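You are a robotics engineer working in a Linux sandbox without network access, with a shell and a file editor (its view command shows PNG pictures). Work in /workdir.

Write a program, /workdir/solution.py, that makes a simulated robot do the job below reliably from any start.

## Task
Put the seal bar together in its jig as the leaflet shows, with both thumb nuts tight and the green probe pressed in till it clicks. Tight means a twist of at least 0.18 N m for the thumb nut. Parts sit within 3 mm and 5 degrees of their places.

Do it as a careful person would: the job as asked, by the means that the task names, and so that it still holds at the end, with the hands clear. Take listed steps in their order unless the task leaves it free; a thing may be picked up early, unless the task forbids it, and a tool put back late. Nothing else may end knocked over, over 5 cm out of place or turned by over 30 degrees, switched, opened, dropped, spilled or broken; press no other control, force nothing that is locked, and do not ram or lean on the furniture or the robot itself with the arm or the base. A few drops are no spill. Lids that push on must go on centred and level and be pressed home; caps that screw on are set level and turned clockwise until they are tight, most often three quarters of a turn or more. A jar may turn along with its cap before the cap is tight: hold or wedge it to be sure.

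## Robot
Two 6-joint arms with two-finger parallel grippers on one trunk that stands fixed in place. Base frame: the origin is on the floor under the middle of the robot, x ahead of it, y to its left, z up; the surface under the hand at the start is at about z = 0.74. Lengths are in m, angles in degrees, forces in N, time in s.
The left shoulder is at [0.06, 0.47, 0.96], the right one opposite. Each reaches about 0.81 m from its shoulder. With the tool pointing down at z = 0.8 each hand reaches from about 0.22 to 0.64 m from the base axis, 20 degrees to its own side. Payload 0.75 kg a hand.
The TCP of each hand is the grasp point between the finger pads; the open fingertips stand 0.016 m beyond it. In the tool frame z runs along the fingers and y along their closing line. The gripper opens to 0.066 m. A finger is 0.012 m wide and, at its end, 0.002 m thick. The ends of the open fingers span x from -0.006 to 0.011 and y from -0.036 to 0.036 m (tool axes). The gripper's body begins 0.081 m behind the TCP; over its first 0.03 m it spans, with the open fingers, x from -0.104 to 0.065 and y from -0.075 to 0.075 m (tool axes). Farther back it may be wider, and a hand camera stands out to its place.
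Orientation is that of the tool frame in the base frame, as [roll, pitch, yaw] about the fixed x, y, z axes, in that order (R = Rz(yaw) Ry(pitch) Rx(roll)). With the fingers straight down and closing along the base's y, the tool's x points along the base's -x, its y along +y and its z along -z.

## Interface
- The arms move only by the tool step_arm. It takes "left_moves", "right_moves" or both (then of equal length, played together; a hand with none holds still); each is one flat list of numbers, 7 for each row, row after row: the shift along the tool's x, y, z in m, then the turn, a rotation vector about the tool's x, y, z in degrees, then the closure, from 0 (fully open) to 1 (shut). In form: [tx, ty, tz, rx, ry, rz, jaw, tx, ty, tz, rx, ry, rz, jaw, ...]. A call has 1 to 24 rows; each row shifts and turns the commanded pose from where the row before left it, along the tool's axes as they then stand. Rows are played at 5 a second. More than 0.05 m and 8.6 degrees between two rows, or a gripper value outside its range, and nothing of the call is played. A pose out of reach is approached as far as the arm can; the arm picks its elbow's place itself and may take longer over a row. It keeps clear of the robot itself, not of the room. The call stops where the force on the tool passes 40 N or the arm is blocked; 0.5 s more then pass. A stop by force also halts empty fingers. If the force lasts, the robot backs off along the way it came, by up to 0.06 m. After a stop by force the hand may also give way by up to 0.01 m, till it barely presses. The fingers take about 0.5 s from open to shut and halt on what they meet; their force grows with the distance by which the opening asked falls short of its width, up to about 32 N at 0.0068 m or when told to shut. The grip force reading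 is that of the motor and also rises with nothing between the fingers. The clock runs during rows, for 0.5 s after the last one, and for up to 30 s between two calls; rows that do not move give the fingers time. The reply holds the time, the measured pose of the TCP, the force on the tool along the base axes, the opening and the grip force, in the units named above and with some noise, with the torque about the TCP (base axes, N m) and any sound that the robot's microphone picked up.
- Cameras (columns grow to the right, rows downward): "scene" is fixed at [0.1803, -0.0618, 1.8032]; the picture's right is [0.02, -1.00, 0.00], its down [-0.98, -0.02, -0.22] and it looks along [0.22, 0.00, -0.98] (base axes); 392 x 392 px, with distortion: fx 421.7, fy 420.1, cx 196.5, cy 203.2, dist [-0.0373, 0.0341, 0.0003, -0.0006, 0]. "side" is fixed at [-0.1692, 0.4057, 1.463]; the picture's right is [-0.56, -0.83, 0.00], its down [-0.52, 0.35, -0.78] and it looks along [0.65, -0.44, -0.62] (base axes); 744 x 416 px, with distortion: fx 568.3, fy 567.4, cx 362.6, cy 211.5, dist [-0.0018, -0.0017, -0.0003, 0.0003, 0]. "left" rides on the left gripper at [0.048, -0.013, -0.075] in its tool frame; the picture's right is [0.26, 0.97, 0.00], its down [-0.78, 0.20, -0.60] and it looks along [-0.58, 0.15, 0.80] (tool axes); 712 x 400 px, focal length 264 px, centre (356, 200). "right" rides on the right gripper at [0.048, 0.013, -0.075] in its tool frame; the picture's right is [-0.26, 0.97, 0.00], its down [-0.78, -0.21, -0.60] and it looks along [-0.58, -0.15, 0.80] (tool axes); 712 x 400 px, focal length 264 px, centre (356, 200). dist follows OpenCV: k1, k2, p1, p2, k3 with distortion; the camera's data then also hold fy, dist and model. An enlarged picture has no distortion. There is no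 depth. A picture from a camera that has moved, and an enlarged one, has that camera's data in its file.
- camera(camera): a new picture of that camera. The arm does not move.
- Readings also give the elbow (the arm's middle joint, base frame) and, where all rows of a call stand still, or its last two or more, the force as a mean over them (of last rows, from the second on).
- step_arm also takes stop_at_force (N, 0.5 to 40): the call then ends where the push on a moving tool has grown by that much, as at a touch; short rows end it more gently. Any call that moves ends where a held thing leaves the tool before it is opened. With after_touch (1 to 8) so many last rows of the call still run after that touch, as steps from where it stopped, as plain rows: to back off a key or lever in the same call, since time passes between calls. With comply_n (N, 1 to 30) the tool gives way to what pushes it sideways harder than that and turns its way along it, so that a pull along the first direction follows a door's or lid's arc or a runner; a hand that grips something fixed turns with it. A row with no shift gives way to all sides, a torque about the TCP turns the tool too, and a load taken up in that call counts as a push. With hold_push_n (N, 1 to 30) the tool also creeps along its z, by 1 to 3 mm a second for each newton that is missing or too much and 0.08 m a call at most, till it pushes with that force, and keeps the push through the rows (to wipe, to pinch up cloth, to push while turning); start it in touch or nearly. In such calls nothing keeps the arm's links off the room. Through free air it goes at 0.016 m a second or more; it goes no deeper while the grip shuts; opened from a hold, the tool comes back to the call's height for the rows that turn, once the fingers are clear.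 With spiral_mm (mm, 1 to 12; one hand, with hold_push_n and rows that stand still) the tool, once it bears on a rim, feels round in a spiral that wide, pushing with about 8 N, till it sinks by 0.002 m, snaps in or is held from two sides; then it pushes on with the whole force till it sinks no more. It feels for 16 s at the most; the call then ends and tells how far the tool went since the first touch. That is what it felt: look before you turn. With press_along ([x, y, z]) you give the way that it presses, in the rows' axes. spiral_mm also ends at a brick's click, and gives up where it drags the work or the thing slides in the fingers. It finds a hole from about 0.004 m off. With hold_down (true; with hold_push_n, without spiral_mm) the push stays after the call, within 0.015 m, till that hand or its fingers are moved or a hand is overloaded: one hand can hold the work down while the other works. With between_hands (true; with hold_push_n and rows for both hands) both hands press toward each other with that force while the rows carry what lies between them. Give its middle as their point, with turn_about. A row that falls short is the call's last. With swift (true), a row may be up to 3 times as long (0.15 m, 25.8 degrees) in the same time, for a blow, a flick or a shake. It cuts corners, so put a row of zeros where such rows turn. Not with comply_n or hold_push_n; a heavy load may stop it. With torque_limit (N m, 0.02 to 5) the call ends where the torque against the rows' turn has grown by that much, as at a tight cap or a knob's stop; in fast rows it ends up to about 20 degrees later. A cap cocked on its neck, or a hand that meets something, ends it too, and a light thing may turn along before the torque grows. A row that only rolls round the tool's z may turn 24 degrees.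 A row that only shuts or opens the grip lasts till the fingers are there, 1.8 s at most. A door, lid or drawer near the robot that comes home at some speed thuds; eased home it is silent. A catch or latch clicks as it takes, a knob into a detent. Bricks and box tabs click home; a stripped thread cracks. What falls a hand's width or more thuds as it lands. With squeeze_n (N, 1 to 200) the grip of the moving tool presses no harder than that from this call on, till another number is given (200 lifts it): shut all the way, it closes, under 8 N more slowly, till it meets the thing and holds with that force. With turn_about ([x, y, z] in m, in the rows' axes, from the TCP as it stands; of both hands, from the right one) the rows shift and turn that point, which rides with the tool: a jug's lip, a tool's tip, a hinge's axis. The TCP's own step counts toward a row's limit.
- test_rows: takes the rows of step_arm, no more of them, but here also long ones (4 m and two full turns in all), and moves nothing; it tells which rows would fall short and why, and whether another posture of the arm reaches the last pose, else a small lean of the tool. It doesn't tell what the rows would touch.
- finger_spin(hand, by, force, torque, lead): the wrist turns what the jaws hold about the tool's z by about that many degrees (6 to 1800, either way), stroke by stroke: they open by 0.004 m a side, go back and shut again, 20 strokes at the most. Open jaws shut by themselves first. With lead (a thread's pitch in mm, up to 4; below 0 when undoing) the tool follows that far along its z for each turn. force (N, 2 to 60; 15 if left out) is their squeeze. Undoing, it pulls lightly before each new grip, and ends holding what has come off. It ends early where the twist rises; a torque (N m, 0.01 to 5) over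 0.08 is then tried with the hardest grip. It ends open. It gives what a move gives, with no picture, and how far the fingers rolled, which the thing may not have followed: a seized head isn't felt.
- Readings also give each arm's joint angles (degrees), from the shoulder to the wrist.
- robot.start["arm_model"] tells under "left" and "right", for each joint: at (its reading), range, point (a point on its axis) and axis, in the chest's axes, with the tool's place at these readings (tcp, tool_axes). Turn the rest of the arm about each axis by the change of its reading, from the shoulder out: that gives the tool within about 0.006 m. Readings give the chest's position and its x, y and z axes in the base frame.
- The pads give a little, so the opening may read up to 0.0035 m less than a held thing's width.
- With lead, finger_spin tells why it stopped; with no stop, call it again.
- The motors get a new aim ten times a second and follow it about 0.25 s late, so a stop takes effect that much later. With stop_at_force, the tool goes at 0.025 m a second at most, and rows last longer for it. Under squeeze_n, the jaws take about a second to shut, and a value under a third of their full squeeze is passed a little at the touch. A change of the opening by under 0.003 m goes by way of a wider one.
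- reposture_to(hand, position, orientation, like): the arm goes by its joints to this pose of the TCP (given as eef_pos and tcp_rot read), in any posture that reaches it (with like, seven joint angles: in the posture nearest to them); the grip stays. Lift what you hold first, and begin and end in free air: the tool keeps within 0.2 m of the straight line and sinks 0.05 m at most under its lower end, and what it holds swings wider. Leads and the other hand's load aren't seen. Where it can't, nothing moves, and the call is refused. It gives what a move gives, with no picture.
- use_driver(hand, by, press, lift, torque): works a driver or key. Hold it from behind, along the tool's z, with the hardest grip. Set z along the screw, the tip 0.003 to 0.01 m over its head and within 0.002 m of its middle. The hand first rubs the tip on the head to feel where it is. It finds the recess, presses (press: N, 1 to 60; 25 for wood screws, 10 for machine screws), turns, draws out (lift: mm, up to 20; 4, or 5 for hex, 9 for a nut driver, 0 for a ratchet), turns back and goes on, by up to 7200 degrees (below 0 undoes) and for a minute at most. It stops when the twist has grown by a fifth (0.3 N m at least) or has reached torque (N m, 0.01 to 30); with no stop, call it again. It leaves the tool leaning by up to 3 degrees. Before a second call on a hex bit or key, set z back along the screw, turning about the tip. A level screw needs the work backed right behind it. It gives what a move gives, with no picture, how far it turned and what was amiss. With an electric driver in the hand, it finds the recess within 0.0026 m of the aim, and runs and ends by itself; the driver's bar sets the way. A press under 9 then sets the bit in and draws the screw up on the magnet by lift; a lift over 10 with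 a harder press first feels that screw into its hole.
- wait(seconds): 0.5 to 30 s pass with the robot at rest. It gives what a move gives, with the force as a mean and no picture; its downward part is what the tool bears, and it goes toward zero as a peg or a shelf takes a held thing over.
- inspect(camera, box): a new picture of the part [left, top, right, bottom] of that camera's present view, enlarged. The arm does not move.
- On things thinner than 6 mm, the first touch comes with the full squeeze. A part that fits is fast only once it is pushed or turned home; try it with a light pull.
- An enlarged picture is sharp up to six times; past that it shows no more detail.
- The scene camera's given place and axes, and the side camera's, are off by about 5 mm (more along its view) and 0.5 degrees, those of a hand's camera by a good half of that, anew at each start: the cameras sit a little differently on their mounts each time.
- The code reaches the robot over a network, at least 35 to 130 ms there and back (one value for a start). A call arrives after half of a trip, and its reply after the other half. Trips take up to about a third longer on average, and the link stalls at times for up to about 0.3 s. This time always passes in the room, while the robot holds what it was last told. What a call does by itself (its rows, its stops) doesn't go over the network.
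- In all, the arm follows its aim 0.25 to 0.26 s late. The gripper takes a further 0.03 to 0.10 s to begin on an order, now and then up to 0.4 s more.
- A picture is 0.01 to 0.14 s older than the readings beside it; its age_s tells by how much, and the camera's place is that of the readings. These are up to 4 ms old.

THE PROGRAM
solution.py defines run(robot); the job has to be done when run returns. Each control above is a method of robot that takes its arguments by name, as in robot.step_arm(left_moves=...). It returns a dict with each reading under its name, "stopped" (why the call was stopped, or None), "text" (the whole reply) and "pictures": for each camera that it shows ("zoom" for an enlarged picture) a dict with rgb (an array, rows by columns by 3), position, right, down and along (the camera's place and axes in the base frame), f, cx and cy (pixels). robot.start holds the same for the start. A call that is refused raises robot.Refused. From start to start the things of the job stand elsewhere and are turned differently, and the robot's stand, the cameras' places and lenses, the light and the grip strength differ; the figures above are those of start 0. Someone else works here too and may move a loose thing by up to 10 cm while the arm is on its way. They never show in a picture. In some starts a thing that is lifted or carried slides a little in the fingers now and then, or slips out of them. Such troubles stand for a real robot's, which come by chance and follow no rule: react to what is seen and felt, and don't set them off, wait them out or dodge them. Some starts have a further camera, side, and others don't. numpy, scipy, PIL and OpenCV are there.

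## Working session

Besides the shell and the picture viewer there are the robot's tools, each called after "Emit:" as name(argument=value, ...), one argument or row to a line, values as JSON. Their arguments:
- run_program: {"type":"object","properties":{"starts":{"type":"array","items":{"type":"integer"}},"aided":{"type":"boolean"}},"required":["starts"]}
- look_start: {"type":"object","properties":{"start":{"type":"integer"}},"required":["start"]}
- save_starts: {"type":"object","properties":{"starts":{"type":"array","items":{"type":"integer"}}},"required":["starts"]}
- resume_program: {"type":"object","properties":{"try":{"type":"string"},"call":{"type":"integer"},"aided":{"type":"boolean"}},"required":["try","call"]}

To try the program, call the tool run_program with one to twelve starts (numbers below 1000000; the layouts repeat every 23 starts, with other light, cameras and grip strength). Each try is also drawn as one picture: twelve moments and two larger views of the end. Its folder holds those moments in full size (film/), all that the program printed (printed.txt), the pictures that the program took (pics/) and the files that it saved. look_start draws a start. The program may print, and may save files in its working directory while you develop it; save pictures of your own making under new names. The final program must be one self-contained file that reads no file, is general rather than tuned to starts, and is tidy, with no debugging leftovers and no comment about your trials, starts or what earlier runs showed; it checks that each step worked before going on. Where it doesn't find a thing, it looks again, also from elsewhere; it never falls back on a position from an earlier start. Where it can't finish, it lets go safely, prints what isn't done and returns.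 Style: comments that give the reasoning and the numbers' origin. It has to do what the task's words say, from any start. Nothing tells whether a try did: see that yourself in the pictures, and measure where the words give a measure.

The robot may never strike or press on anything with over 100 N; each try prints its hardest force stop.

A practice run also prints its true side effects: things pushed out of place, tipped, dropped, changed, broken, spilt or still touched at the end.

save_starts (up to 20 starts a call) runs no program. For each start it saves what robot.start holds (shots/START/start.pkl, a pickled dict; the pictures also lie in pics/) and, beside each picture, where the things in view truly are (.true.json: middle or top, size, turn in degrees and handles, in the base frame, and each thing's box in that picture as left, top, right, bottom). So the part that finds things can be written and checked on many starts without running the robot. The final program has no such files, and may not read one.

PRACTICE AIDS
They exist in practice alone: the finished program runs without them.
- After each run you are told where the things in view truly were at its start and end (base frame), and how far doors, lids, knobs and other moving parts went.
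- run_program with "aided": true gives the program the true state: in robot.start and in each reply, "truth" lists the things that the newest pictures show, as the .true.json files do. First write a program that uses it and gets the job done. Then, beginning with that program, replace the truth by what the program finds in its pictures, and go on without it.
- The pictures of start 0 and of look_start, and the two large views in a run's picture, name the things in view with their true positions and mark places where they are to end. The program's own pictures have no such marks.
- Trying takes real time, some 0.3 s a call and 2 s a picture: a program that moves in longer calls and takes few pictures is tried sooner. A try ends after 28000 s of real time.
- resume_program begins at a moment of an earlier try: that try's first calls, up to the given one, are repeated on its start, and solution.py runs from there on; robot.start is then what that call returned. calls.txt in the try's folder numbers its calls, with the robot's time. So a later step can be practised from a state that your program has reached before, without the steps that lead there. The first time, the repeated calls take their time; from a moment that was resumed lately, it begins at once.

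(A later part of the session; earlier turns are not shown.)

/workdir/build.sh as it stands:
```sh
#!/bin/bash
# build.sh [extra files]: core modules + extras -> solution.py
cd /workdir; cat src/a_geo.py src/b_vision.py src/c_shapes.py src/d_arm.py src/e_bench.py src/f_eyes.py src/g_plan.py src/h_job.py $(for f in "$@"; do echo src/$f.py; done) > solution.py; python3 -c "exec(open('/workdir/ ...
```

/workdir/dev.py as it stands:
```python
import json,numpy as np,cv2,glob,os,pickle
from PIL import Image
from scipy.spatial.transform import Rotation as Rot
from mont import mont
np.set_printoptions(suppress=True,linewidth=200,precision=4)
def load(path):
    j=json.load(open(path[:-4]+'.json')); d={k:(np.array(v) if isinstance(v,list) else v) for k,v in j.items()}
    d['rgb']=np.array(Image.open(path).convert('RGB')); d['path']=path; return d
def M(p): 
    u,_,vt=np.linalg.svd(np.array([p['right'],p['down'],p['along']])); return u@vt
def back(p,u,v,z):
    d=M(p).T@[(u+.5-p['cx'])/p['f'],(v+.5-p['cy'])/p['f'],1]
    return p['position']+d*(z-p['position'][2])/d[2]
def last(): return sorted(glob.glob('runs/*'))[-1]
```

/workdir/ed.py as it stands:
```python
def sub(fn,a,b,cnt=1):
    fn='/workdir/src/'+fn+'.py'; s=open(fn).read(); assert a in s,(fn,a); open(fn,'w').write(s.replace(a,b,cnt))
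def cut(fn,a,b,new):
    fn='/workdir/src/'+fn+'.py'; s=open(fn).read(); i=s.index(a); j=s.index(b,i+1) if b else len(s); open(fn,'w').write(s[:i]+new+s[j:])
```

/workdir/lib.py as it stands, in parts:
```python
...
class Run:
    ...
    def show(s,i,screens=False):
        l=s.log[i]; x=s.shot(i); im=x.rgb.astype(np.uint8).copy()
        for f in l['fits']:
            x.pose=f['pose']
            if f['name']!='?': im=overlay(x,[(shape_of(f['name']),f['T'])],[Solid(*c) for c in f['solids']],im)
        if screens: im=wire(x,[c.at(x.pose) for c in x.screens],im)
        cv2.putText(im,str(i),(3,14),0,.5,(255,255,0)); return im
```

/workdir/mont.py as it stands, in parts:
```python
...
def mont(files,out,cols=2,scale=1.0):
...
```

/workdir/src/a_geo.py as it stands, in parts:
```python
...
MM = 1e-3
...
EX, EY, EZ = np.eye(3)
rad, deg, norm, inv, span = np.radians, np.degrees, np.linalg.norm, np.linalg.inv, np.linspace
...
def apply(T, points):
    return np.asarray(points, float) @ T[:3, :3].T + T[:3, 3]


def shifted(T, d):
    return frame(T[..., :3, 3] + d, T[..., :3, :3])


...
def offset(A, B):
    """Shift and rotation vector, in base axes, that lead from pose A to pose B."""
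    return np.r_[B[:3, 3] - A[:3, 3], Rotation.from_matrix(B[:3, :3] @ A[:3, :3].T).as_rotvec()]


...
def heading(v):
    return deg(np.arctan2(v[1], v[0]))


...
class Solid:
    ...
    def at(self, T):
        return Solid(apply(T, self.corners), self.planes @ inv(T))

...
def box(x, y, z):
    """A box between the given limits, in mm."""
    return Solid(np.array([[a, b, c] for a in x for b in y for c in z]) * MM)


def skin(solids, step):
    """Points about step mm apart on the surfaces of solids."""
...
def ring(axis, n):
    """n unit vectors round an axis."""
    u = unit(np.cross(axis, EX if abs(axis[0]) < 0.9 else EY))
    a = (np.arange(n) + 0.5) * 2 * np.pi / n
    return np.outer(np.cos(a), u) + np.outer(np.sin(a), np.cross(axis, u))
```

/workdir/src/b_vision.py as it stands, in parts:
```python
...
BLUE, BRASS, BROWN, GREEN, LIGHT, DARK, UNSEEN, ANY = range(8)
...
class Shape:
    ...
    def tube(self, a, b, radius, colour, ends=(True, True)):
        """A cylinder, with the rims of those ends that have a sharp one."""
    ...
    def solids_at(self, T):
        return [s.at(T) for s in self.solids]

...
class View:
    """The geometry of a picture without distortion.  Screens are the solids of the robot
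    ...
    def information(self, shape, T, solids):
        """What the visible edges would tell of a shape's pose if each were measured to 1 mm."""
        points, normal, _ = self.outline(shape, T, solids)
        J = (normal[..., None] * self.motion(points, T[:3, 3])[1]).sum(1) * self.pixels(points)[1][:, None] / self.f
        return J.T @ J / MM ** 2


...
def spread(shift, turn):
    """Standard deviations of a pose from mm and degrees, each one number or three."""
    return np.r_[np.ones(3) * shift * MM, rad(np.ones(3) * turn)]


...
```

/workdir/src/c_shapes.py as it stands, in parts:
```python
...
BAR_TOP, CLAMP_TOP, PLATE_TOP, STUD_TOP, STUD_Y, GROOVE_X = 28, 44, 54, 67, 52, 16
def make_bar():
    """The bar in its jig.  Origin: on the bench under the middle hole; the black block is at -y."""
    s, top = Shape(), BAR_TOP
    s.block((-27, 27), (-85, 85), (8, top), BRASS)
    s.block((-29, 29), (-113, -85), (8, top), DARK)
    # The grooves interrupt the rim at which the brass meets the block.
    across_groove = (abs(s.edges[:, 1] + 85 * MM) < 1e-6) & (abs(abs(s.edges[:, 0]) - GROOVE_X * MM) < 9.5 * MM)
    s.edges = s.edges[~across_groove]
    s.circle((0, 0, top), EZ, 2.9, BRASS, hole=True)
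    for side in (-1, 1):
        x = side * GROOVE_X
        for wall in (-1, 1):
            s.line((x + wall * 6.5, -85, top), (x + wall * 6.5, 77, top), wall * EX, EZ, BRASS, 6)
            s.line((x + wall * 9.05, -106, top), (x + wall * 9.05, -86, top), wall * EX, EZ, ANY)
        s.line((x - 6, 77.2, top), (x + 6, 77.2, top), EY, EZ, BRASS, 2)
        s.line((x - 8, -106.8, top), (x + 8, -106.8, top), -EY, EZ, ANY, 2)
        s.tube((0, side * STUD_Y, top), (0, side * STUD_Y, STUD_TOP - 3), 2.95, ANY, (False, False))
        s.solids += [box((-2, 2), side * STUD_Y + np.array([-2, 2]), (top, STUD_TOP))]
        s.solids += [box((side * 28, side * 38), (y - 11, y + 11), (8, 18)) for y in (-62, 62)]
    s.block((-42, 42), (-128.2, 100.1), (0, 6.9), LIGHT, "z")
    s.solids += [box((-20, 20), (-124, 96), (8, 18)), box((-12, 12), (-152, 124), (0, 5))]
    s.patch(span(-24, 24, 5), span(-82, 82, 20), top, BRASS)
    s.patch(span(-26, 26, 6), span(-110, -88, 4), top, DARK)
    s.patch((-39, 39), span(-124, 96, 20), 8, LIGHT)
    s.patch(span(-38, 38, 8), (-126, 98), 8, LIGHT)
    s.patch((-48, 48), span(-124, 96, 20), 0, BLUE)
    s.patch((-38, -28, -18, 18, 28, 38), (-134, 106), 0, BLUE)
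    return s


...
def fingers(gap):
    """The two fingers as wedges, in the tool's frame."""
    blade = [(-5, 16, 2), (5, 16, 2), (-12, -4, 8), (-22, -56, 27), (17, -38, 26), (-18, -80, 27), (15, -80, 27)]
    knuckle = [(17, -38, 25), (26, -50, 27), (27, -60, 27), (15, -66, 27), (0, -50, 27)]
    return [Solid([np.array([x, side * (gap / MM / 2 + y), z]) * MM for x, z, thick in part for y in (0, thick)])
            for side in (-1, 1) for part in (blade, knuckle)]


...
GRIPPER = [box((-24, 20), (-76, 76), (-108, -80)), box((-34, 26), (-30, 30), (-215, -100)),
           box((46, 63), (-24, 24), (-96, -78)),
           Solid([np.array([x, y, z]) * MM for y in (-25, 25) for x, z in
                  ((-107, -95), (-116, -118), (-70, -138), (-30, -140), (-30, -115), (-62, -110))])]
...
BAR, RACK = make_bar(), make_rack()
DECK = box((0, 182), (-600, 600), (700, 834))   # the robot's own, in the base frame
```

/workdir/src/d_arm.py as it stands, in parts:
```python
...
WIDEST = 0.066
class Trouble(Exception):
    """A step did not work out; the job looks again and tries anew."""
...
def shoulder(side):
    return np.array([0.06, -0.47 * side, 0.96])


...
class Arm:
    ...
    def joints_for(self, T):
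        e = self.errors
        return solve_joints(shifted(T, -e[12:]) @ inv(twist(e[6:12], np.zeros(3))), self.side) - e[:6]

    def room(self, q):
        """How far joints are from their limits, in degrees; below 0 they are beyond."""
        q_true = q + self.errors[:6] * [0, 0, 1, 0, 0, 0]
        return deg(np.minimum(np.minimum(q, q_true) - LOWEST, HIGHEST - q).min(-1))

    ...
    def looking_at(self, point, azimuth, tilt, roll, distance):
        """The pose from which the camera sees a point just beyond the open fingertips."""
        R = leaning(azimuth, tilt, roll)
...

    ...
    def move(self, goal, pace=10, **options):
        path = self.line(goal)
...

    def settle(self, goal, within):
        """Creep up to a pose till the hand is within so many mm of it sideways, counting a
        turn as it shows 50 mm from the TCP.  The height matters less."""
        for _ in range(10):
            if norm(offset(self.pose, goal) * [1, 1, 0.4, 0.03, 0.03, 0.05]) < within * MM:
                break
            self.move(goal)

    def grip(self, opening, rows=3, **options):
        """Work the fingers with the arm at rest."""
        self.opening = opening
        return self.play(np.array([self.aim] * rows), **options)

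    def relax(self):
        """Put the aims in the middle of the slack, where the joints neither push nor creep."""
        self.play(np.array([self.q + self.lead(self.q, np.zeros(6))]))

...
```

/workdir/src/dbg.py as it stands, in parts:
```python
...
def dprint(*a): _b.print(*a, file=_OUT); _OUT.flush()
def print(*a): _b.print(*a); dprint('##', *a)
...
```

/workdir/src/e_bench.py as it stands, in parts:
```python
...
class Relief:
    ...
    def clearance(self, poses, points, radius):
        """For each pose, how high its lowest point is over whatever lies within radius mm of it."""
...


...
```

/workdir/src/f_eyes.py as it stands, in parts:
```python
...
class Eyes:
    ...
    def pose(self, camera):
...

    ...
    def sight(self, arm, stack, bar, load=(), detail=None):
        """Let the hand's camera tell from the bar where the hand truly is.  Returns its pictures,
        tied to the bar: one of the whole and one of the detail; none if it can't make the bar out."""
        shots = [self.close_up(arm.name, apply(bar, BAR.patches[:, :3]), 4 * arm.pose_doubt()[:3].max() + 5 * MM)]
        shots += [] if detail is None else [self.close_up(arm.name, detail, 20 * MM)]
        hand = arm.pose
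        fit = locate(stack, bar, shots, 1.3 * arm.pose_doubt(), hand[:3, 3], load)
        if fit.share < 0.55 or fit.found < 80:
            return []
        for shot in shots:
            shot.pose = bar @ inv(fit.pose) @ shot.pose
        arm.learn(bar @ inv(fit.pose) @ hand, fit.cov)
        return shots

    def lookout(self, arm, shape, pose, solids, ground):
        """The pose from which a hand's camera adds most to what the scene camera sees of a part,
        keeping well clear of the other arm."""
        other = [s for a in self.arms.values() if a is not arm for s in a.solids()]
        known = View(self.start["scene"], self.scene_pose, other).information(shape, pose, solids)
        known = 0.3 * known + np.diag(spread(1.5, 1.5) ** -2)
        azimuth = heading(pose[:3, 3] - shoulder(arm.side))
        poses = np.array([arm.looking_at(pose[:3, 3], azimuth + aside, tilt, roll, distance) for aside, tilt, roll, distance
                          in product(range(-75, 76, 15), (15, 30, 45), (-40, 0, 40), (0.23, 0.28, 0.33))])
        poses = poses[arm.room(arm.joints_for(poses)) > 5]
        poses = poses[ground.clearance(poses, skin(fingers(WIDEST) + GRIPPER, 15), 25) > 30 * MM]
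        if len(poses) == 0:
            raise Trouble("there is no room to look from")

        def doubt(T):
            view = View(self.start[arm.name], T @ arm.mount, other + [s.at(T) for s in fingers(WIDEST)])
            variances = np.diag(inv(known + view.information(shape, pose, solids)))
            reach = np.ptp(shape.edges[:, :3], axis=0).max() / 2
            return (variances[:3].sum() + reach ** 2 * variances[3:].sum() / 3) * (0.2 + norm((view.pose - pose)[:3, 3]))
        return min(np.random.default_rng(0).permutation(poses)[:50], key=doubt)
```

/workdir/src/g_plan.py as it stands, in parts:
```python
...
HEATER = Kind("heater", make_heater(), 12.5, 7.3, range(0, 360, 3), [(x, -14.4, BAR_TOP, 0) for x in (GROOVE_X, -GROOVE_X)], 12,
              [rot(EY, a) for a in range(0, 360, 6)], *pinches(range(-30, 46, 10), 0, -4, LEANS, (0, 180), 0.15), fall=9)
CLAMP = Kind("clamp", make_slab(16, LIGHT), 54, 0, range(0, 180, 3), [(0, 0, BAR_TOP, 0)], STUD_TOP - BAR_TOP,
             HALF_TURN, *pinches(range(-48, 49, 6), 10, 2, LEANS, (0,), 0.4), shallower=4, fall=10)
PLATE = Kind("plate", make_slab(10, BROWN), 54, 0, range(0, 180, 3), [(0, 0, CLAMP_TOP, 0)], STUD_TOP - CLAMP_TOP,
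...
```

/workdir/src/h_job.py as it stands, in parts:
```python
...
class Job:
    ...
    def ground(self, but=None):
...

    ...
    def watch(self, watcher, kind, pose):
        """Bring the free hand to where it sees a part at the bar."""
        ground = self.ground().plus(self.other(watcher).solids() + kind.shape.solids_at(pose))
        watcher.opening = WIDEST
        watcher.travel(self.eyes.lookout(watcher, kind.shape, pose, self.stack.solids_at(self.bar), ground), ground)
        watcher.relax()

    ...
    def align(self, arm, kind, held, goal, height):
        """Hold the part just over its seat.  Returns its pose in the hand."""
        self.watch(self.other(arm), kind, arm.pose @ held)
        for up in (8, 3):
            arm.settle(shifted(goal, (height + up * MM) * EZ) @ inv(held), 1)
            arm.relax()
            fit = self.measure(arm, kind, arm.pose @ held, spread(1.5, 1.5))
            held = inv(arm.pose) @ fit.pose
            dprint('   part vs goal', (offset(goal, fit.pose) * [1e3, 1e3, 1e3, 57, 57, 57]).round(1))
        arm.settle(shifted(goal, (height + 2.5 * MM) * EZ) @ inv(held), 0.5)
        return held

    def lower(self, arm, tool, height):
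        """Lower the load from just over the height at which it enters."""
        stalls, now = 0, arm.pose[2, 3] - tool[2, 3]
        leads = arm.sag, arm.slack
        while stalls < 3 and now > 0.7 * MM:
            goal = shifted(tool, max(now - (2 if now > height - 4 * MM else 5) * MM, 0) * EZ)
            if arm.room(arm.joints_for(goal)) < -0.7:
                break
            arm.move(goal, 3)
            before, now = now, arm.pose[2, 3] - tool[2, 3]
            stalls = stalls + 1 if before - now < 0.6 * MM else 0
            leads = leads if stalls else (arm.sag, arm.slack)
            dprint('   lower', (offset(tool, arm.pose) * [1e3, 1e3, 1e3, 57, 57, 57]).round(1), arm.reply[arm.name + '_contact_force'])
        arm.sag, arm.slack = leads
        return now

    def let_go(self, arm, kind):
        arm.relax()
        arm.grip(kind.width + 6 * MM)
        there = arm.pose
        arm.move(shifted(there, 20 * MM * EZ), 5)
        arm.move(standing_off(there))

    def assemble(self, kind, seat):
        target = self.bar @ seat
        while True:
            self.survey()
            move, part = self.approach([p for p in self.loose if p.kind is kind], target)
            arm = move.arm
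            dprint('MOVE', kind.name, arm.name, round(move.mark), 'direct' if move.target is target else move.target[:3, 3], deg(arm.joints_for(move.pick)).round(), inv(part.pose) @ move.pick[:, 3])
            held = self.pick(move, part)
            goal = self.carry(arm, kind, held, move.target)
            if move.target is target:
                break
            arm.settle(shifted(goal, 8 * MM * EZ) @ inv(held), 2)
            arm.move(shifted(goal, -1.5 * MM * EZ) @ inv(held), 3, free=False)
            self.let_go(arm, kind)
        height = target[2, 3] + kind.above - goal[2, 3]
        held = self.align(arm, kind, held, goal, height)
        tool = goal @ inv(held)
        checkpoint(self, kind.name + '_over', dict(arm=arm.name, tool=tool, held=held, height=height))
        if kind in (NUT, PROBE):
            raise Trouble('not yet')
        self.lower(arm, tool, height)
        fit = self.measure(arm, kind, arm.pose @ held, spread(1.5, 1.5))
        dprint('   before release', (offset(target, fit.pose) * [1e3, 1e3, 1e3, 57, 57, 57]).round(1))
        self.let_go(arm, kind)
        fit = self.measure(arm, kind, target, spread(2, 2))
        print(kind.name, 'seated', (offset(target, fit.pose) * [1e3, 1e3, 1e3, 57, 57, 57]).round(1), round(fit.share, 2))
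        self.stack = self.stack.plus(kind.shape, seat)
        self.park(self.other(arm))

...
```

```bash
cd /workdir && python3 - <<'EOF'
from lib import *
a=Run('015_start16'); b=Run('015_start11')
f=sorted(glob.glob('runs/015_start6/film/*')); print(f[-2:])
mont([a.show(i) for i in (92,98,101,115)]+[b.show(92),cv2.cvtColor(cv2.imread(f[-1]),cv2.COLOR_BGR2RGB)],'v/a.png',2,1)
r=Run('015_start6')
for c in r.calls[-7:]: print(c['n'],deg(c['aim']-c['q']).round(2),(c['pose'][:3,3]*1e3).round(1),[l for l in c['text'].split('\n') if 'left_contact' in l])
EOF
```

```text
['runs/015_start6/film/10_280s.png', 'runs/015_start6/film/11_323s.png']
5 [ 0.25  0.38  1.12 -0.64 -1.17  0.75] [261.  112.8 759.8] ['left_contact_force: [-2.8, 3.1, 12.2]']
2 [-0.39  0.38  0.24 -0.41 -1.17  0.45] [261.  112.8 759.8] ['left_contact_force: [-5.5, 9.8, 10.0]']
2 [-0.37  0.73  0.22 -0.69 -1.73  0.97] [261.2 112.6 759.5] ['left_contact_force: [-5.6, 11.6, 14.2]']
2 [-0.04  0.93  0.66 -1.07 -2.19  1.67] [261.5 112.5 759.5] ['left_contact_force: [-5.9, 8.7, 22.9]']
2 [-0.27  1.33  0.16 -0.82 -2.44  1.77] [261.9 112.5 759.9] ['left_contact_force: [-9.3, 17.7, 27.5]']
2 [-0.66  1.72  0.12 -0.69 -2.89  1.81] [262.1 112.7 759.7] ['left_contact_force: [-9.6, 16.2, 31.5]']
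2 [0. 0. 0. 0. 0. 0.] [261.  112.9 760. ] ['left_contact_force: [0.1, -2.7, 2.9]']
```

View /workdir/v/a.png

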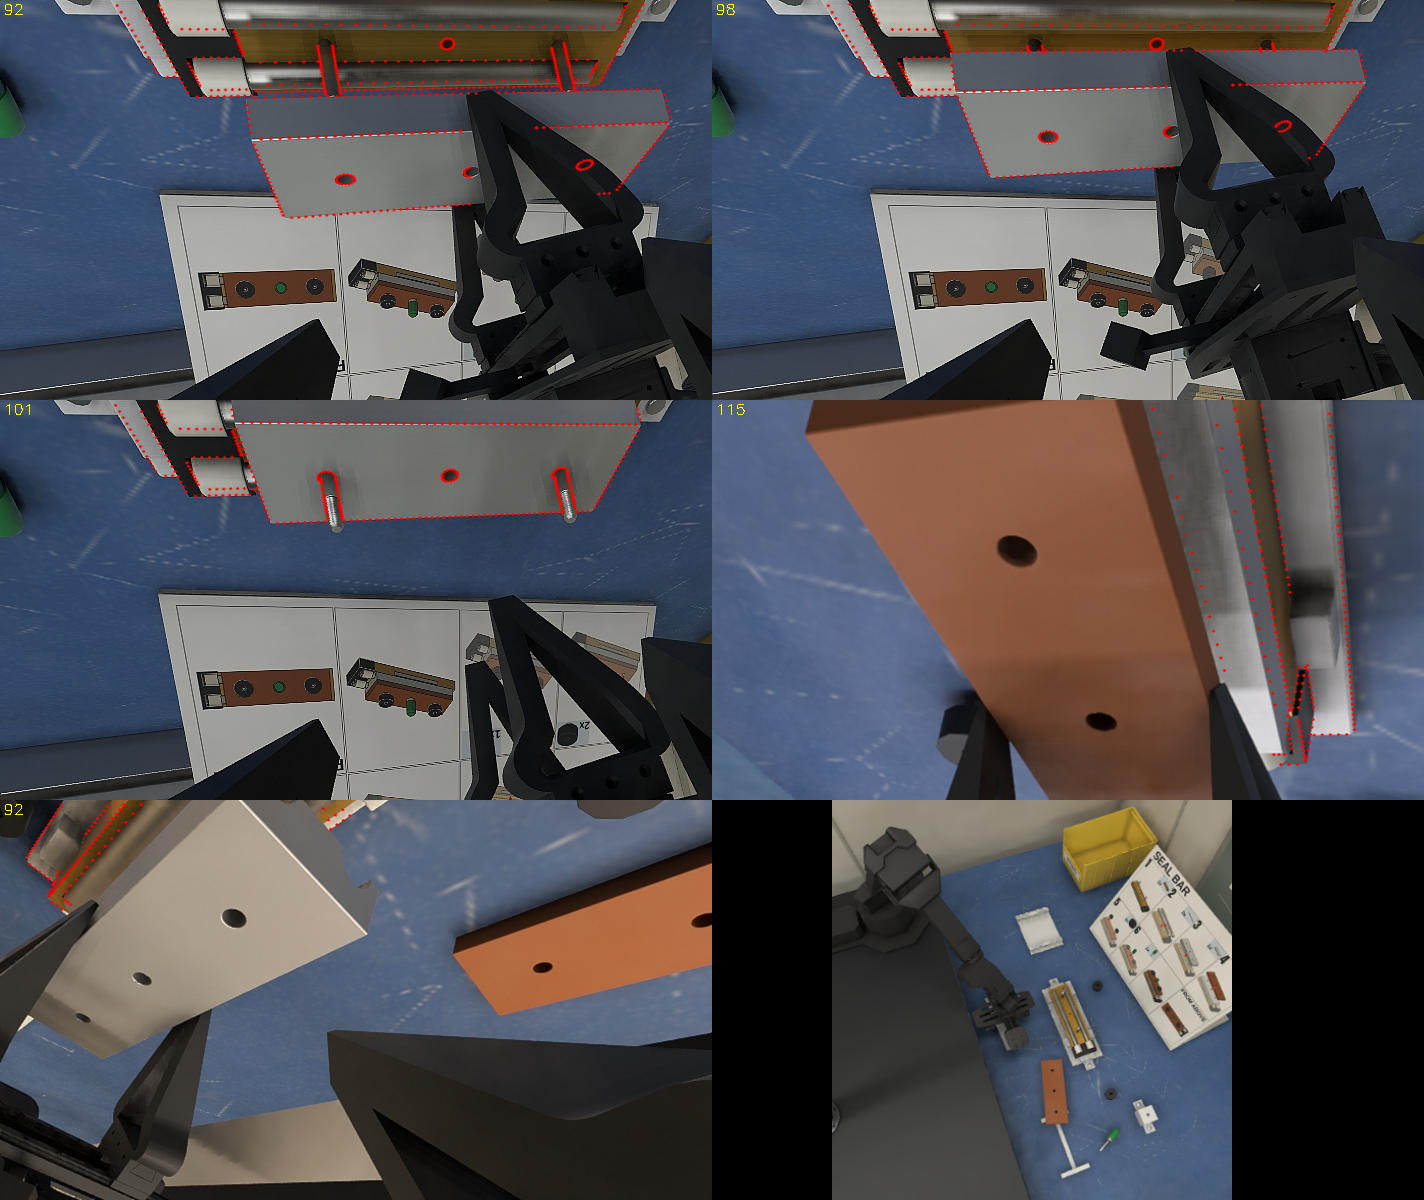

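```bash
cd /workdir && python3 - <<'EOF'
from ed import *
sub('c_shapes','(700, 834))','(700, 841))')
sub('c_shapes','DECK = box((0, 182)','DECK = box((0, 184)')
sub('c_shapes','''        s.tube((0, side * STUD_Y, top), (0, side * STUD_Y, STUD_TOP - 3), 2.95, ANY, (False, False))
        s.solids += [box((-2, 2), side * STUD_Y + np.array([-2, 2]), (top, STUD_TOP))]''','''        s.tube((0, side * STUD_Y, top), (0, side * STUD_Y, PLATE_TOP), 2.95, ANY, (False, False))
        s.tube((0, side * STUD_Y, PLATE_TOP), (0, side * STUD_Y, STUD_TOP - 1), 2.5, ANY, (False, False))''')
sub('g_plan','shallower=4, fall=10','shallower=7, fall=10')
cut('f_eyes','    def lookout',None,'''    def lookout(self, arm, shape, pose, stack, bar, ground):
        """The pose from which a hand's camera sees the bar well and adds most to what the scene
        camera sees of a part over it, keeping well clear of the other arm."""
        other = [s for a in self.arms.values() if a is not arm for s in a.solids()]
        solids, load, prior = stack.solids_at(bar), shape.solids_at(pose), np.diag(spread(1.5, 1.5) ** -2)
        known = prior + 0.3 * View(self.start["scene"], self.scene_pose, other).information(shape, pose, solids)
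        point = 0.6 * pose[:3, 3] + 0.4 * apply(bar, [0, 0, 0.02])
        azimuth = heading(point - shoulder(arm.side))
        poses = np.array([arm.looking_at(point, azimuth + aside, tilt, roll, distance) for aside, tilt, roll, distance
                          in product(range(-75, 76, 15), (15, 30, 45), (-40, 0, 40), (0.25, 0.3, 0.35))])
        poses = poses[arm.room(arm.joints_for(poses)) > 5]
        poses = poses[ground.clearance(poses, skin(fingers(WIDEST) + GRIPPER, 15), 25) > 30 * MM]
        if len(poses) == 0:
            raise Trouble("there is no room to look from")
        lever = np.r_[1, 1, 1, [np.ptp(shape.edges[:, :3], axis=0).max() / 3] * 3]

        def doubt(T):
            view = View(self.start[arm.name], T @ arm.mount, other + [s.at(T) for s in fingers(WIDEST)])
            cov = inv(known + view.information(shape, pose, solids)) + inv(prior + view.information(stack, bar, load))
            return np.diag(cov) @ lever ** 2 * (0.2 + norm(view.pose[:3, 3] - point))
        return min(np.random.default_rng(0).permutation(poses)[:70], key=doubt)
''')
sub('f_eyes','fit.share < 0.55 or','fit.share < 0.45 or')
sub('h_job','kind.shape, pose, self.stack.solids_at(self.bar), ground), ground)','kind.shape, pose, self.stack, self.bar, ground), ground)')
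cut('d_arm','    def settle','    def grip','''    def settle(self, goal, within):
        """Creep up to a pose till the hand is within so many mm of it sideways, counting a
        turn as it shows 50 mm from the TCP.  The height matters less.  It gives up on meeting
        something: friction alone reads as 6 N upward at most."""
        for _ in range(10):
            if norm(offset(self.pose, goal) * [1, 1, 0.4, 0.03, 0.03, 0.05]) < within * MM:
                break
            leads = self.sag, self.slack
            self.move(goal)
            if self.reply[self.name + "_contact_force"][2] > 10:
                self.sag, self.slack = leads
                self.relax()
                break

''')
cut('h_job','    def lower','    def let_go','''    def sink(self, arm, tool, step):
        """Go down toward the tool pose till it is reached or the hand stalls.  Returns what is left."""
        stalls, left, leads = 0, arm.pose[2, 3] - tool[2, 3], (arm.sag, arm.slack)
        while stalls < 3 and left > 0.7 * MM and arm.reply[arm.name + "_contact_force"][2] < 8:
            goal = shifted(tool, max(left - step * MM, 0) * EZ)
            if arm.room(arm.joints_for(goal)) < -0.7:
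                break
            arm.move(goal, 3)
            before, left = left, arm.pose[2, 3] - tool[2, 3]
            stalls = stalls + 1 if before - left < 0.6 * MM else 0
            leads = leads if stalls else (arm.sag, arm.slack)
            dprint('   lower', (offset(tool, arm.pose) * [1e3, 1e3, 1e3, 57, 57, 57]).round(1), arm.reply[arm.name + '_contact_force'])
        arm.sag, arm.slack = leads
        return left

    def lower(self, arm, tool, enough):
        """Lower the load till it is within enough of its goal.  Where it catches on an edge it is
        lifted a little and tried again, each time half a millimetre to another side."""
        for aside in [0 * EX, 0 * EX, *ring(EZ, 5)[[0, 2, 4, 1, 3]]]:
            aim = shifted(tool, 0.6 * MM * aside)
            if arm.pose[2, 3] > tool[2, 3] + enough:
                arm.settle(shifted(aim, (arm.pose[2, 3] - tool[2, 3] + 2 * MM * (arm.reply[arm.name + "_contact_force"][2] > 3)) * EZ), 0.5)
            left = self.sink(arm, aim, 3)
            if left < enough:
                return True
            dprint('   CAUGHT', left * 1e3)
            arm.move(shifted(aim, (left + 2.5 * MM) * EZ))
        return False

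''')
sub('h_job','''            if arm.pose[2, 3] > tool[2, 3] + enough:
                arm.settle(shifted(aim, (arm.pose[2, 3] - tool[2, 3] + 2 * MM * (arm.reply[arm.name + "_contact_force"][2] > 3)) * EZ), 0.5)
''','''            arm.settle(shifted(aim, (left + 2.5 * MM) * EZ), 0.5)
''')
sub('h_job','''            arm.move(shifted(aim, (left + 2.5 * MM) * EZ))
''','')
sub('h_job','def lower(self, arm, tool, enough):','def lower(self, arm, tool, left, enough):')
sub('h_job','''        arm.settle(shifted(goal, (height + 2.5 * MM) * EZ) @ inv(held), 0.5)
''','')
sub('h_job','self.lower(arm, tool, height)','self.lower(arm, tool, height, 3 * MM if kind is HEATER else kind.fall + MM)')
sub('h_job','for up in (8, 3):','for up in (9, 4):')
EOF
./build.sh dbg
```

```text
(no output)
```

Emit:
run_program(
  starts=[16,6,11,1],
  aided=true,
)

```text
start 16: the program ran to its end; ended at 524 s after 373 calls; force stops 0; side effects: ws nut0 is still touched; picture: runs/016_start16/film.png
truly, at the start (base frame, m): cartridge heater middle [0.469, 0.34, 0.76], turned -90.0 degrees; cartridge heater middle [0.523, 0.34, 0.76], turned -90.0 degrees; heater clamp middle [0.363, 0.286, 0.748], turned -100.0 degrees; insulating plate middle [0.594, -0.333, 0.745], turned -141.0 degrees; thumb nut middle [0.369, -0.054, 0.749], turned 130.0 degrees; thumb nut middle [0.552, -0.191, 0.749], turned -13.0 degrees; temperature probe middle [0.512, -0.133, 0.749], turned 73.0 degrees; seal bar middle [0.475, 0.05, 0.778], turned -90.0 degrees; leaflet middle [0.754, 0.082, 0.873], turned -101.0 degrees; parts bin middle [0.775, 0.51, 0.802], turned -87.0 degrees
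truly, at the end (base frame, m): cartridge heater middle [0.491, 0.048, 0.77], turned -90.0 degrees; cartridge heater middle [0.459, 0.049, 0.768], turned -90.0 degrees; heater clamp middle [0.475, 0.064, 0.777], turned 90.0 degrees; insulating plate middle [0.475, 0.065, 0.79], turned -90.0 degrees; thumb nut middle [0.475, 0.118, 0.821], turned 170.0 degrees; thumb nut middle [0.552, -0.191, 0.749], turned -13.0 degrees; temperature probe middle [0.512, -0.133, 0.749], turned 73.0 degrees; seal bar middle [0.475, 0.05, 0.778], turned -90.0 degrees; leaflet middle [0.754, 0.082, 0.873], turned -101.0 degrees
heater seated [ 0.4 -1.1  1.7 -1.5  0.  -0. ] 0.69
heater seated [-0.1  0.2 -0.5 -0.1  0.  -0.1] 0.76
clamp seated [ 0.5 -0.6  1.1 -1.1 -0.2  0. ] 0.84
plate seated [ 0.3  0.   0.3 -0.9  0.   0.3] 0.79
trouble not yet

start 6: the program ran to its end; ended at 555 s after 419 calls; force stops 0; side effects: none; picture: runs/016_start6/film.png
truly, at the start (base frame, m): cartridge heater middle [0.419, 0.34, 0.76], turned -90.0 degrees; cartridge heater middle [0.473, 0.34, 0.76], turned -90.0 degrees; heater clamp middle [0.26, 0.112, 0.748], turned 94.0 degrees; insulating plate middle [0.315, -0.107, 0.751], turned 74.0 degrees; thumb nut middle [0.53, 0.119, 0.749], turned 64.0 degrees; thumb nut middle [0.443, -0.162, 0.749], turned -35.0 degrees; temperature probe middle [0.395, -0.261, 0.749], turned 117.0 degrees; seal bar middle [0.425, 0.05, 0.778], turned -90.0 degrees
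truly, at the end (base frame, m): cartridge heater middle [0.409, 0.049, 0.768], turned -90.0 degrees; cartridge heater middle [0.441, 0.049, 0.768], turned -90.0 degrees; heater clamp middle [0.425, 0.064, 0.776], turned -90.0 degrees; insulating plate middle [0.291, -0.042, 0.745], turned 74.0 degrees; thumb nut middle [0.53, 0.119, 0.749], turned 64.0 degrees; thumb nut middle [0.443, -0.162, 0.749], turned -35.0 degrees; temperature probe middle [0.395, -0.261, 0.749], turned 117.0 degrees; seal bar middle [0.425, 0.05, 0.778], turned -90.0 degrees; leaflet middle [0.706, 0.107, 0.873], turned -83.0 degrees
heater seated [-0.1 -0.7  0.   0.1  0.   0.1] 0.7
heater seated [-0.2 -0.4 -0.1  0.2  0.  -0.1] 0.63
clamp seated [ 0.2 -0.6 -0.5 -0.3 -0.8 -0.4] 0.8
trouble it is no longer where it was

start 11: the program ran to its end; ended at 306 s after 206 calls; force stops 0; side effects: none; picture: runs/016_start11/film.png
truly, at the start (base frame, m): cartridge heater middle [0.519, 0.29, 0.76], turned -90.0 degrees; cartridge heater middle [0.573, 0.29, 0.76], turned -90.0 degrees; heater clamp middle [0.385, 0.335, 0.748], turned -100.0 degrees; insulating plate middle [0.368, -0.104, 0.745], turned 88.0 degrees; thumb nut middle [0.59, 0.082, 0.749], turned 152.0 degrees; thumb nut middle [0.449, -0.104, 0.749], turned 125.0 degrees; temperature probe middle [0.58, -0.146, 0.749], turned -43.0 degrees; seal bar middle [0.525, 0.0, 0.778], turned -90.0 degrees
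truly, at the end (base frame, m): cartridge heater middle [0.509, -0.002, 0.77], turned -90.0 degrees; cartridge heater middle [0.541, -0.002, 0.768], turned -90.0 degrees; heater clamp middle [0.43, 0.387, 0.748], turned -99.0 degrees; insulating plate middle [0.368, -0.104, 0.745], turned 88.0 degrees; thumb nut middle [0.59, 0.082, 0.749], turned 152.0 degrees; thumb nut middle [0.449, -0.104, 0.749], turned 125.0 degrees; temperature probe middle [0.58, -0.146, 0.749], turned -43.0 degrees; seal bar middle [0.525, 0.0, 0.778], turned -90.0 degrees
heater seated [-0.1 -0.6 -0.2  0.1  0.  -0. ] 0.7
heater seated [-0.2 -1.4  1.8 -1.5 -0.  -0.1] 0.61
trouble it is no longer where it was

start 1: the program ran to its end; ended at 529 s after 363 calls; force stops 0; side effects: ws nut0 is still touched; picture: runs/016_start1/film.png
truly, at the start (base frame, m): cartridge heater middle [0.569, 0.29, 0.76], turned -90.0 degrees; cartridge heater middle [0.623, 0.29, 0.76], turned -90.0 degrees; heater clamp middle [0.443, 0.107, 0.748], turned 111.0 degrees; insulating plate middle [0.441, -0.333, 0.754], turned -106.0 degrees; thumb nut middle [0.411, -0.133, 0.749], turned -170.0 degrees; thumb nut middle [0.563, -0.249, 0.749], turned -174.0 degrees; temperature probe middle [0.492, -0.113, 0.749], turned -143.0 degrees; seal bar middle [0.575, 0.0, 0.778], turned -90.0 degrees
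truly, at the end (base frame, m): cartridge heater middle [0.591, -0.001, 0.768], turned -90.0 degrees; cartridge heater middle [0.559, -0.002, 0.768], turned -90.0 degrees; heater clamp middle [0.576, 0.014, 0.776], turned 90.0 degrees; insulating plate middle [0.576, 0.014, 0.789], turned -90.0 degrees; thumb nut middle [0.575, 0.065, 0.82], turned -114.0 degrees; thumb nut middle [0.563, -0.249, 0.749], turned -174.0 degrees; temperature probe middle [0.492, -0.113, 0.749], turned -143.0 degrees; seal bar middle [0.575, 0.0, 0.778], turned -90.0 degrees; leaflet middle [0.783, 0.015, 0.873], turned -96.0 degrees
heater seated [-0.1 -0.1  0.  -0.3 -0.  -0.2] 0.61
heater seated [ 0.3 -0.8 -0.6 -0.1 -0.  -0.2] 0.73
clamp seated [ 0.8 -0.3 -0.5 -0.2 -0.1 -0.1] 0.79
plate seated [ 0.4  0.7 -0.5 -0.3 -0.8 -0.1] 0.76
trouble not yet
```

```bash
cd /workdir
ls runs/016_start1/cp*; sed -n '/CHECKPOINT clamp_over/,$p' runs/016_start1/dbg.txt | grep -v "\[('scene', [0-9]*)\] \|fit BAR\|RACK" | cut -c1-170 | head -64; echo; for s in 11 16; do grep -E "lower|before rel|seated|CAUGHT" runs/016_start$s/dbg.txt | cut -c1-100| head -14; done
```

```text
runs/016_start1/cp_clamp_over_229.bin
runs/016_start1/cp_heater_over_103.bin
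runs/016_start1/cp_heater_over_162.bin
runs/016_start1/cp_nut_over_363.bin
runs/016_start1/cp_plate_over_295.bin
runs/016_start1/cp_todo3_322.bin
runs/016_start1/cp_todo4_253.bin
runs/016_start1/cp_todo5_185.bin
runs/016_start1/cp_todo6_123.bin
runs/016_start1/cp_todo7_62.bin
CHECKPOINT clamp_over 229 clock 342.2
   lower [ 0.2 -0.3 38.8 -0.1  0.  -0.1] [-7.4, 4.2, -0.6]
   lower [ 0.5 -0.2 37.3  0.  -0.2 -0.1] [3.4, -2.0, -3.9]
   lower [ 0.6 -0.3 35.5 -0.1 -0.2 -0.1] [-0.8, 0.5, 0.5]
   lower [-0.8  0.5 29.4  0.1  0.3 -0.2] [-13.3, 8.5, -0.9]
   lower [-0.3  0.5 23.3 -0.   0.2  0.3] [-0.1, -0.1, -1.0]
   lower [ 0.   0.5 22.3  0.1  0.1  0.2] [-15.5, 8.5, -0.5]
   lower [ 0.1 -0.5 19.9 -0.1 -0.1  0.1] [-13.6, 8.5, 0.1]
   lower [ 0.3 -0.6 19.   0.  -0.1 -0.5] [-3.8, 1.5, 0.1]
   lower [ 0.3 -0.7 17.1  0.1 -0.1 -0.2] [10.5, -5.1, -7.5]
   lower [ 0.  -0.2 12.8 -0.  -0.3  0. ] [17.4, -10.4, -8.7]
   lower [-0.3 -0.1  9.2 -0.1  0.1 -0.2] [-15.1, 9.4, -0.2]
   lower [ 0.2  0.1  4.9  0.  -0.3  0. ] [1.2, -2.3, -0.6]
   fit CLAMP [('right', 98), ('scene', 99)] 335 0.8 moved [-0.1 -0.4 -0.9] [ 0.2 -0.2  0.1] sd [0.1 0.  0.1 0.1 0.1 0. ]
   before release [ 0.3 -0.3  4.1  0.2 -0.5  0.1]
   fit CLAMP [('right', 101), ('scene', 102), ('left', 103)] 515 0.79 moved [ 0.8 -0.3 -0.5] [-0.2 -0.1 -0.1] sd [0.  0.  0.  0.1 0.1 0. ]
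## clamp seated [ 0.8 -0.3 -0.5 -0.2 -0.1 -0.1] 0.79
CHECKPOINT todo4 253 clock 371.2
   fit PLATE [('right', 112)] 154 1.0 moved [-1.   3.4  5.5] [ 1.5 -0.8  0.1] sd [0.1 0.1 0.2 0.2 0.6 0.1]
   fit PLATE [('right', 113)] 198 0.98 moved [-0.1  0.2 -0.2] [-0.   0.2 -0. ] sd [0.1 0.1 0.1 0.2 0.5 0.1]
MOVE plate right 18 direct [ -8.  32. 124.  73.  46.  35.] [-0.      0.0579  0.0159  1.    ]
   at pick [ 0.3  0.5 -0.2 -0.1 -0.1  0.2]
   gap 0.0536 held [26.6872 -0.3511 53.0594]
   fit PLATE [('right', 114)] 104 1.0 moved [ 0.1 -0.3 -0.2] [-0.7  0.1 -0.3] sd [0.2 0.1 0.2 0.3 0.3 0.4]
   place mark [10.4658] raised 0.0
   fit PLATE [('left', 115), ('scene', 116), ('right', 117)] 469 0.89 moved [-0.8  0.   0.2] [-0.4  0.6 -0.1] sd [0.  0.  0.  0.  0.1 0. ]
   part vs goal [-1.3  0.  32.7 -0.4  0.8  0.1]
   fit PLATE [('left', 118), ('scene', 119), ('right', 120)] 476 0.9 moved [-0.1 -0.1  0.1] [0.  0.  0.1] sd [0.  0.  0.  0.  0.1 0. ]
   part vs goal [-1.1 -0.6 27.9 -0.   0.1  0.3]
CHECKPOINT plate_over 295 clock 428.8
   lower [ 1.5  0.6 24.7  0.2 -0.5 -0.1] [-13.7, -7.1, 0.6]
   lower [-1.1 -0.4 19.  -0.1  0.6 -0.2] [-13.2, -7.4, 0.7]
   lower [ 0.5  0.9 19.6  0.   0.1 -0. ] [-15.4, -8.8, 1.9]
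   lower [ 0.3  0.9 18.4 -0.  -0.3  0.2] [12.8, 6.7, -5.0]
   lower [ 0.1  0.7 14.1  0.2 -0.5  0.2] [-8.7, -4.0, 1.2]
   lower [ 0.3  0.8 14.1  0.2 -0.5  0.2] [-1.8, -0.4, 1.2]
   lower [-0.9 -0.4  9.  -0.3  0.3 -0.1] [-13.7, -7.2, 1.2]
   lower [ 0.1  0.5  5.3 -0.   0.  -0.1] [-13.9, -7.7, 1.5]
   lower [ 0.2  0.6  4.6  0.3 -0.  -0. ] [-4.5, -2.5, 3.4]
   lower [-0.4  0.1  1.2  0.2  0.   0.2] [-3.9, -2.5, 2.4]
   lower [0.  0.6 1.  0.  0.1 0.3] [1.1, -0.4, 4.1]
   lower [-0.1  0.6  1.   0.  -0.1  0. ] [11.3, 5.6, -4.0]
   lower [-0.1  0.7  1.1 -0.  -0.1 -0. ] [-14.4, -7.6, 2.9]
   fit PLATE [('left', 121), ('scene', 122), ('right', 123)] 385 0.76 moved [ 0.3 -0.1 -0.2] [-0.2 -0.8 -0. ] sd [0.  0.  0.  0.1 0.1 0. ]
   before release [  0.2   0.5   0.8  -1.4   0.3 179. ]
   fit PLATE [('left', 124), ('scene', 125), ('right', 126)] 505 0.76 moved [ 0.4  0.7 -0.5] [-0.3 -0.8 -0.1] sd [0.  0.  0.  0.  0.1 0. ]
## plate seated [ 0.4  0.7 -0.5 -0.3 -0.8 -0.1] 0.76
CHECKPOINT todo3 322 clock 463.2
   fit NUT [('left', 134)] 90 0.87 moved [-0.7  2.7 -3.8] [0.1 0.  0. ] sd [0.1 0.2 0.3 0.5 0.4 3. ]
   fit NUT [('left', 135)] 86 0.77 moved [-0.1 -0.5 -0.4] [-0.   0.4  0.1] sd [0.2 0.2 0.3 0.5 0.5 3. ]
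MOVE nut left 30 direct [ -57.   64.   53.  -20.   25. -152.] [-0.0019  0.0051  0.0201  1.    ]
   at pick [-1.7 -2.2  0.9 -0.2  0.5 -0.1]
   gap 0.0265 held [-9.3741  0.3562 20.2278]
   fit NUT [('left', 136)] 58 0.89 moved [-0.2 -0.2 -1.5] [-0.1 -1.6 -0.3] sd [0.2 0.2 0.3 1.2 0.7 1.3]
   place mark [18.6673] raised 0.0
   fit NUT [('right', 138), ('scene', 139), ('left', 140)] 104 0.51 moved [ 0.7 -0.1  0.7] [-0.1  0.1  0. ] sd [0.1 0.2 0.1 0.5 0.5 1.5]
   part vs goal [-0.3 -0.  22.6  0.1  0.4  0. ]
   fit NUT [('right', 142), ('scene', 143), ('left', 144)] 106 0.54 moved [-0.1 -0.3  0.6] [-0.4 -0.7  0. ] sd [0.1 0.2 0.1 0.5 0.5 1.5]
   part vs goal [-0.3 -1.  17.  -0.9 -0.6 -0. ]
CHECKPOINT nut_over 363 clock 527.8
## trouble not yet

   lower [-0.6 -0.1  5.5 -0.   0.  -0.3] [-1.8, 1.0, 1.6]
   lower [ 0.9 -0.4  3.4 -0.1 -0.3  0. ] [-9.9, 6.0, 2.1]
   lower [ 0.5  0.2  1.   0.1 -0.2  0.1] [1.4, 0.0, 2.7]
   lower [ 0.4 -0.4  1.5 -0.2 -0.   0.1] [-3.1, 2.2, 1.9]
   lower [ 0.2 -0.4  1.1 -0.2 -0.   0. ] [-6.4, 4.6, 3.3]
   lower [ 0.2 -0.4  1.1 -0.2 -0.   0. ] [-5.8, 3.2, 3.0]
   before release [ 0.1 -0.7  7.2 -0.1 -6.   0. ]
## heater seated [-0.1 -0.6 -0.2  0.1  0.  -0. ] 0.7
   lower [ 0.9 -0.2  7.5 -0.1 -0.   0.3] [-10.1, 6.7, 1.9]
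   lower [ 0.6 -0.   3.5  0.1 -0.2  0. ] [-3.2, 3.1, 0.8]
   lower [-0.3 -0.1  0.9  0.   0.3  0.1] [-7.3, 5.2, 3.8]
   lower [-0.1 -0.4  1.  -0.1 -0.  -0.2] [-3.1, 3.3, 0.6]
   lower [ 0.4 -0.6  0.7 -0.3 -0.1  0.2] [0.8, -0.4, 1.0]
   before release [ 0.4 -0.6  4.5 -0.1 -0.1  0.2]
   lower [-0.1  0.8  5.1  0.1 -0.2  0.1] [1.6, -1.4, 0.9]
   lower [-0.3 -0.4  2.9 -0.   0.2  0.1] [-9.2, 6.7, 1.8]
   lower [ 0.3 -1.   2.9 -0.2 -0.1 -0.3] [-1.1, 0.7, 5.2]
   lower [ 0.5 -1.1  2.9 -0.2 -0.1 -0. ] [2.8, -1.4, 10.3]
   before release [ 0.4 -1.2  8.6  0.1 -0.1  0.1]
## heater seated [ 0.4 -1.1  1.7 -1.5  0.  -0. ] 0.69
   lower [ 0.2  0.5  5.9  0.  -0.1 -0.1] [-5.2, 5.9, 1.9]
   lower [-0.3 -0.   2.2  0.   0.2  0. ] [-6.7, 7.5, 2.0]
   lower [ 1.  -1.3  2.4 -0.3 -0.2  0.1] [2.8, -3.1, 5.2]
   lower [ 0.9 -1.2  2.5 -0.4 -0.3  0.1] [3.4, -2.9, 5.9]
   lower [-0.2  0.1  2.5  0.1  0.  -0.1] [-4.8, 4.4, 5.3]
   before release [-0.1 -0.   5.3  0.2  0.   0.1]
## heater seated [-0.1  0.2 -0.5 -0.1  0.  -0.1] 0.76
   lower [-0.8  0.8 36.9  0.2  0.3  0. ] [-1.0, 1.9, -0.7]
```

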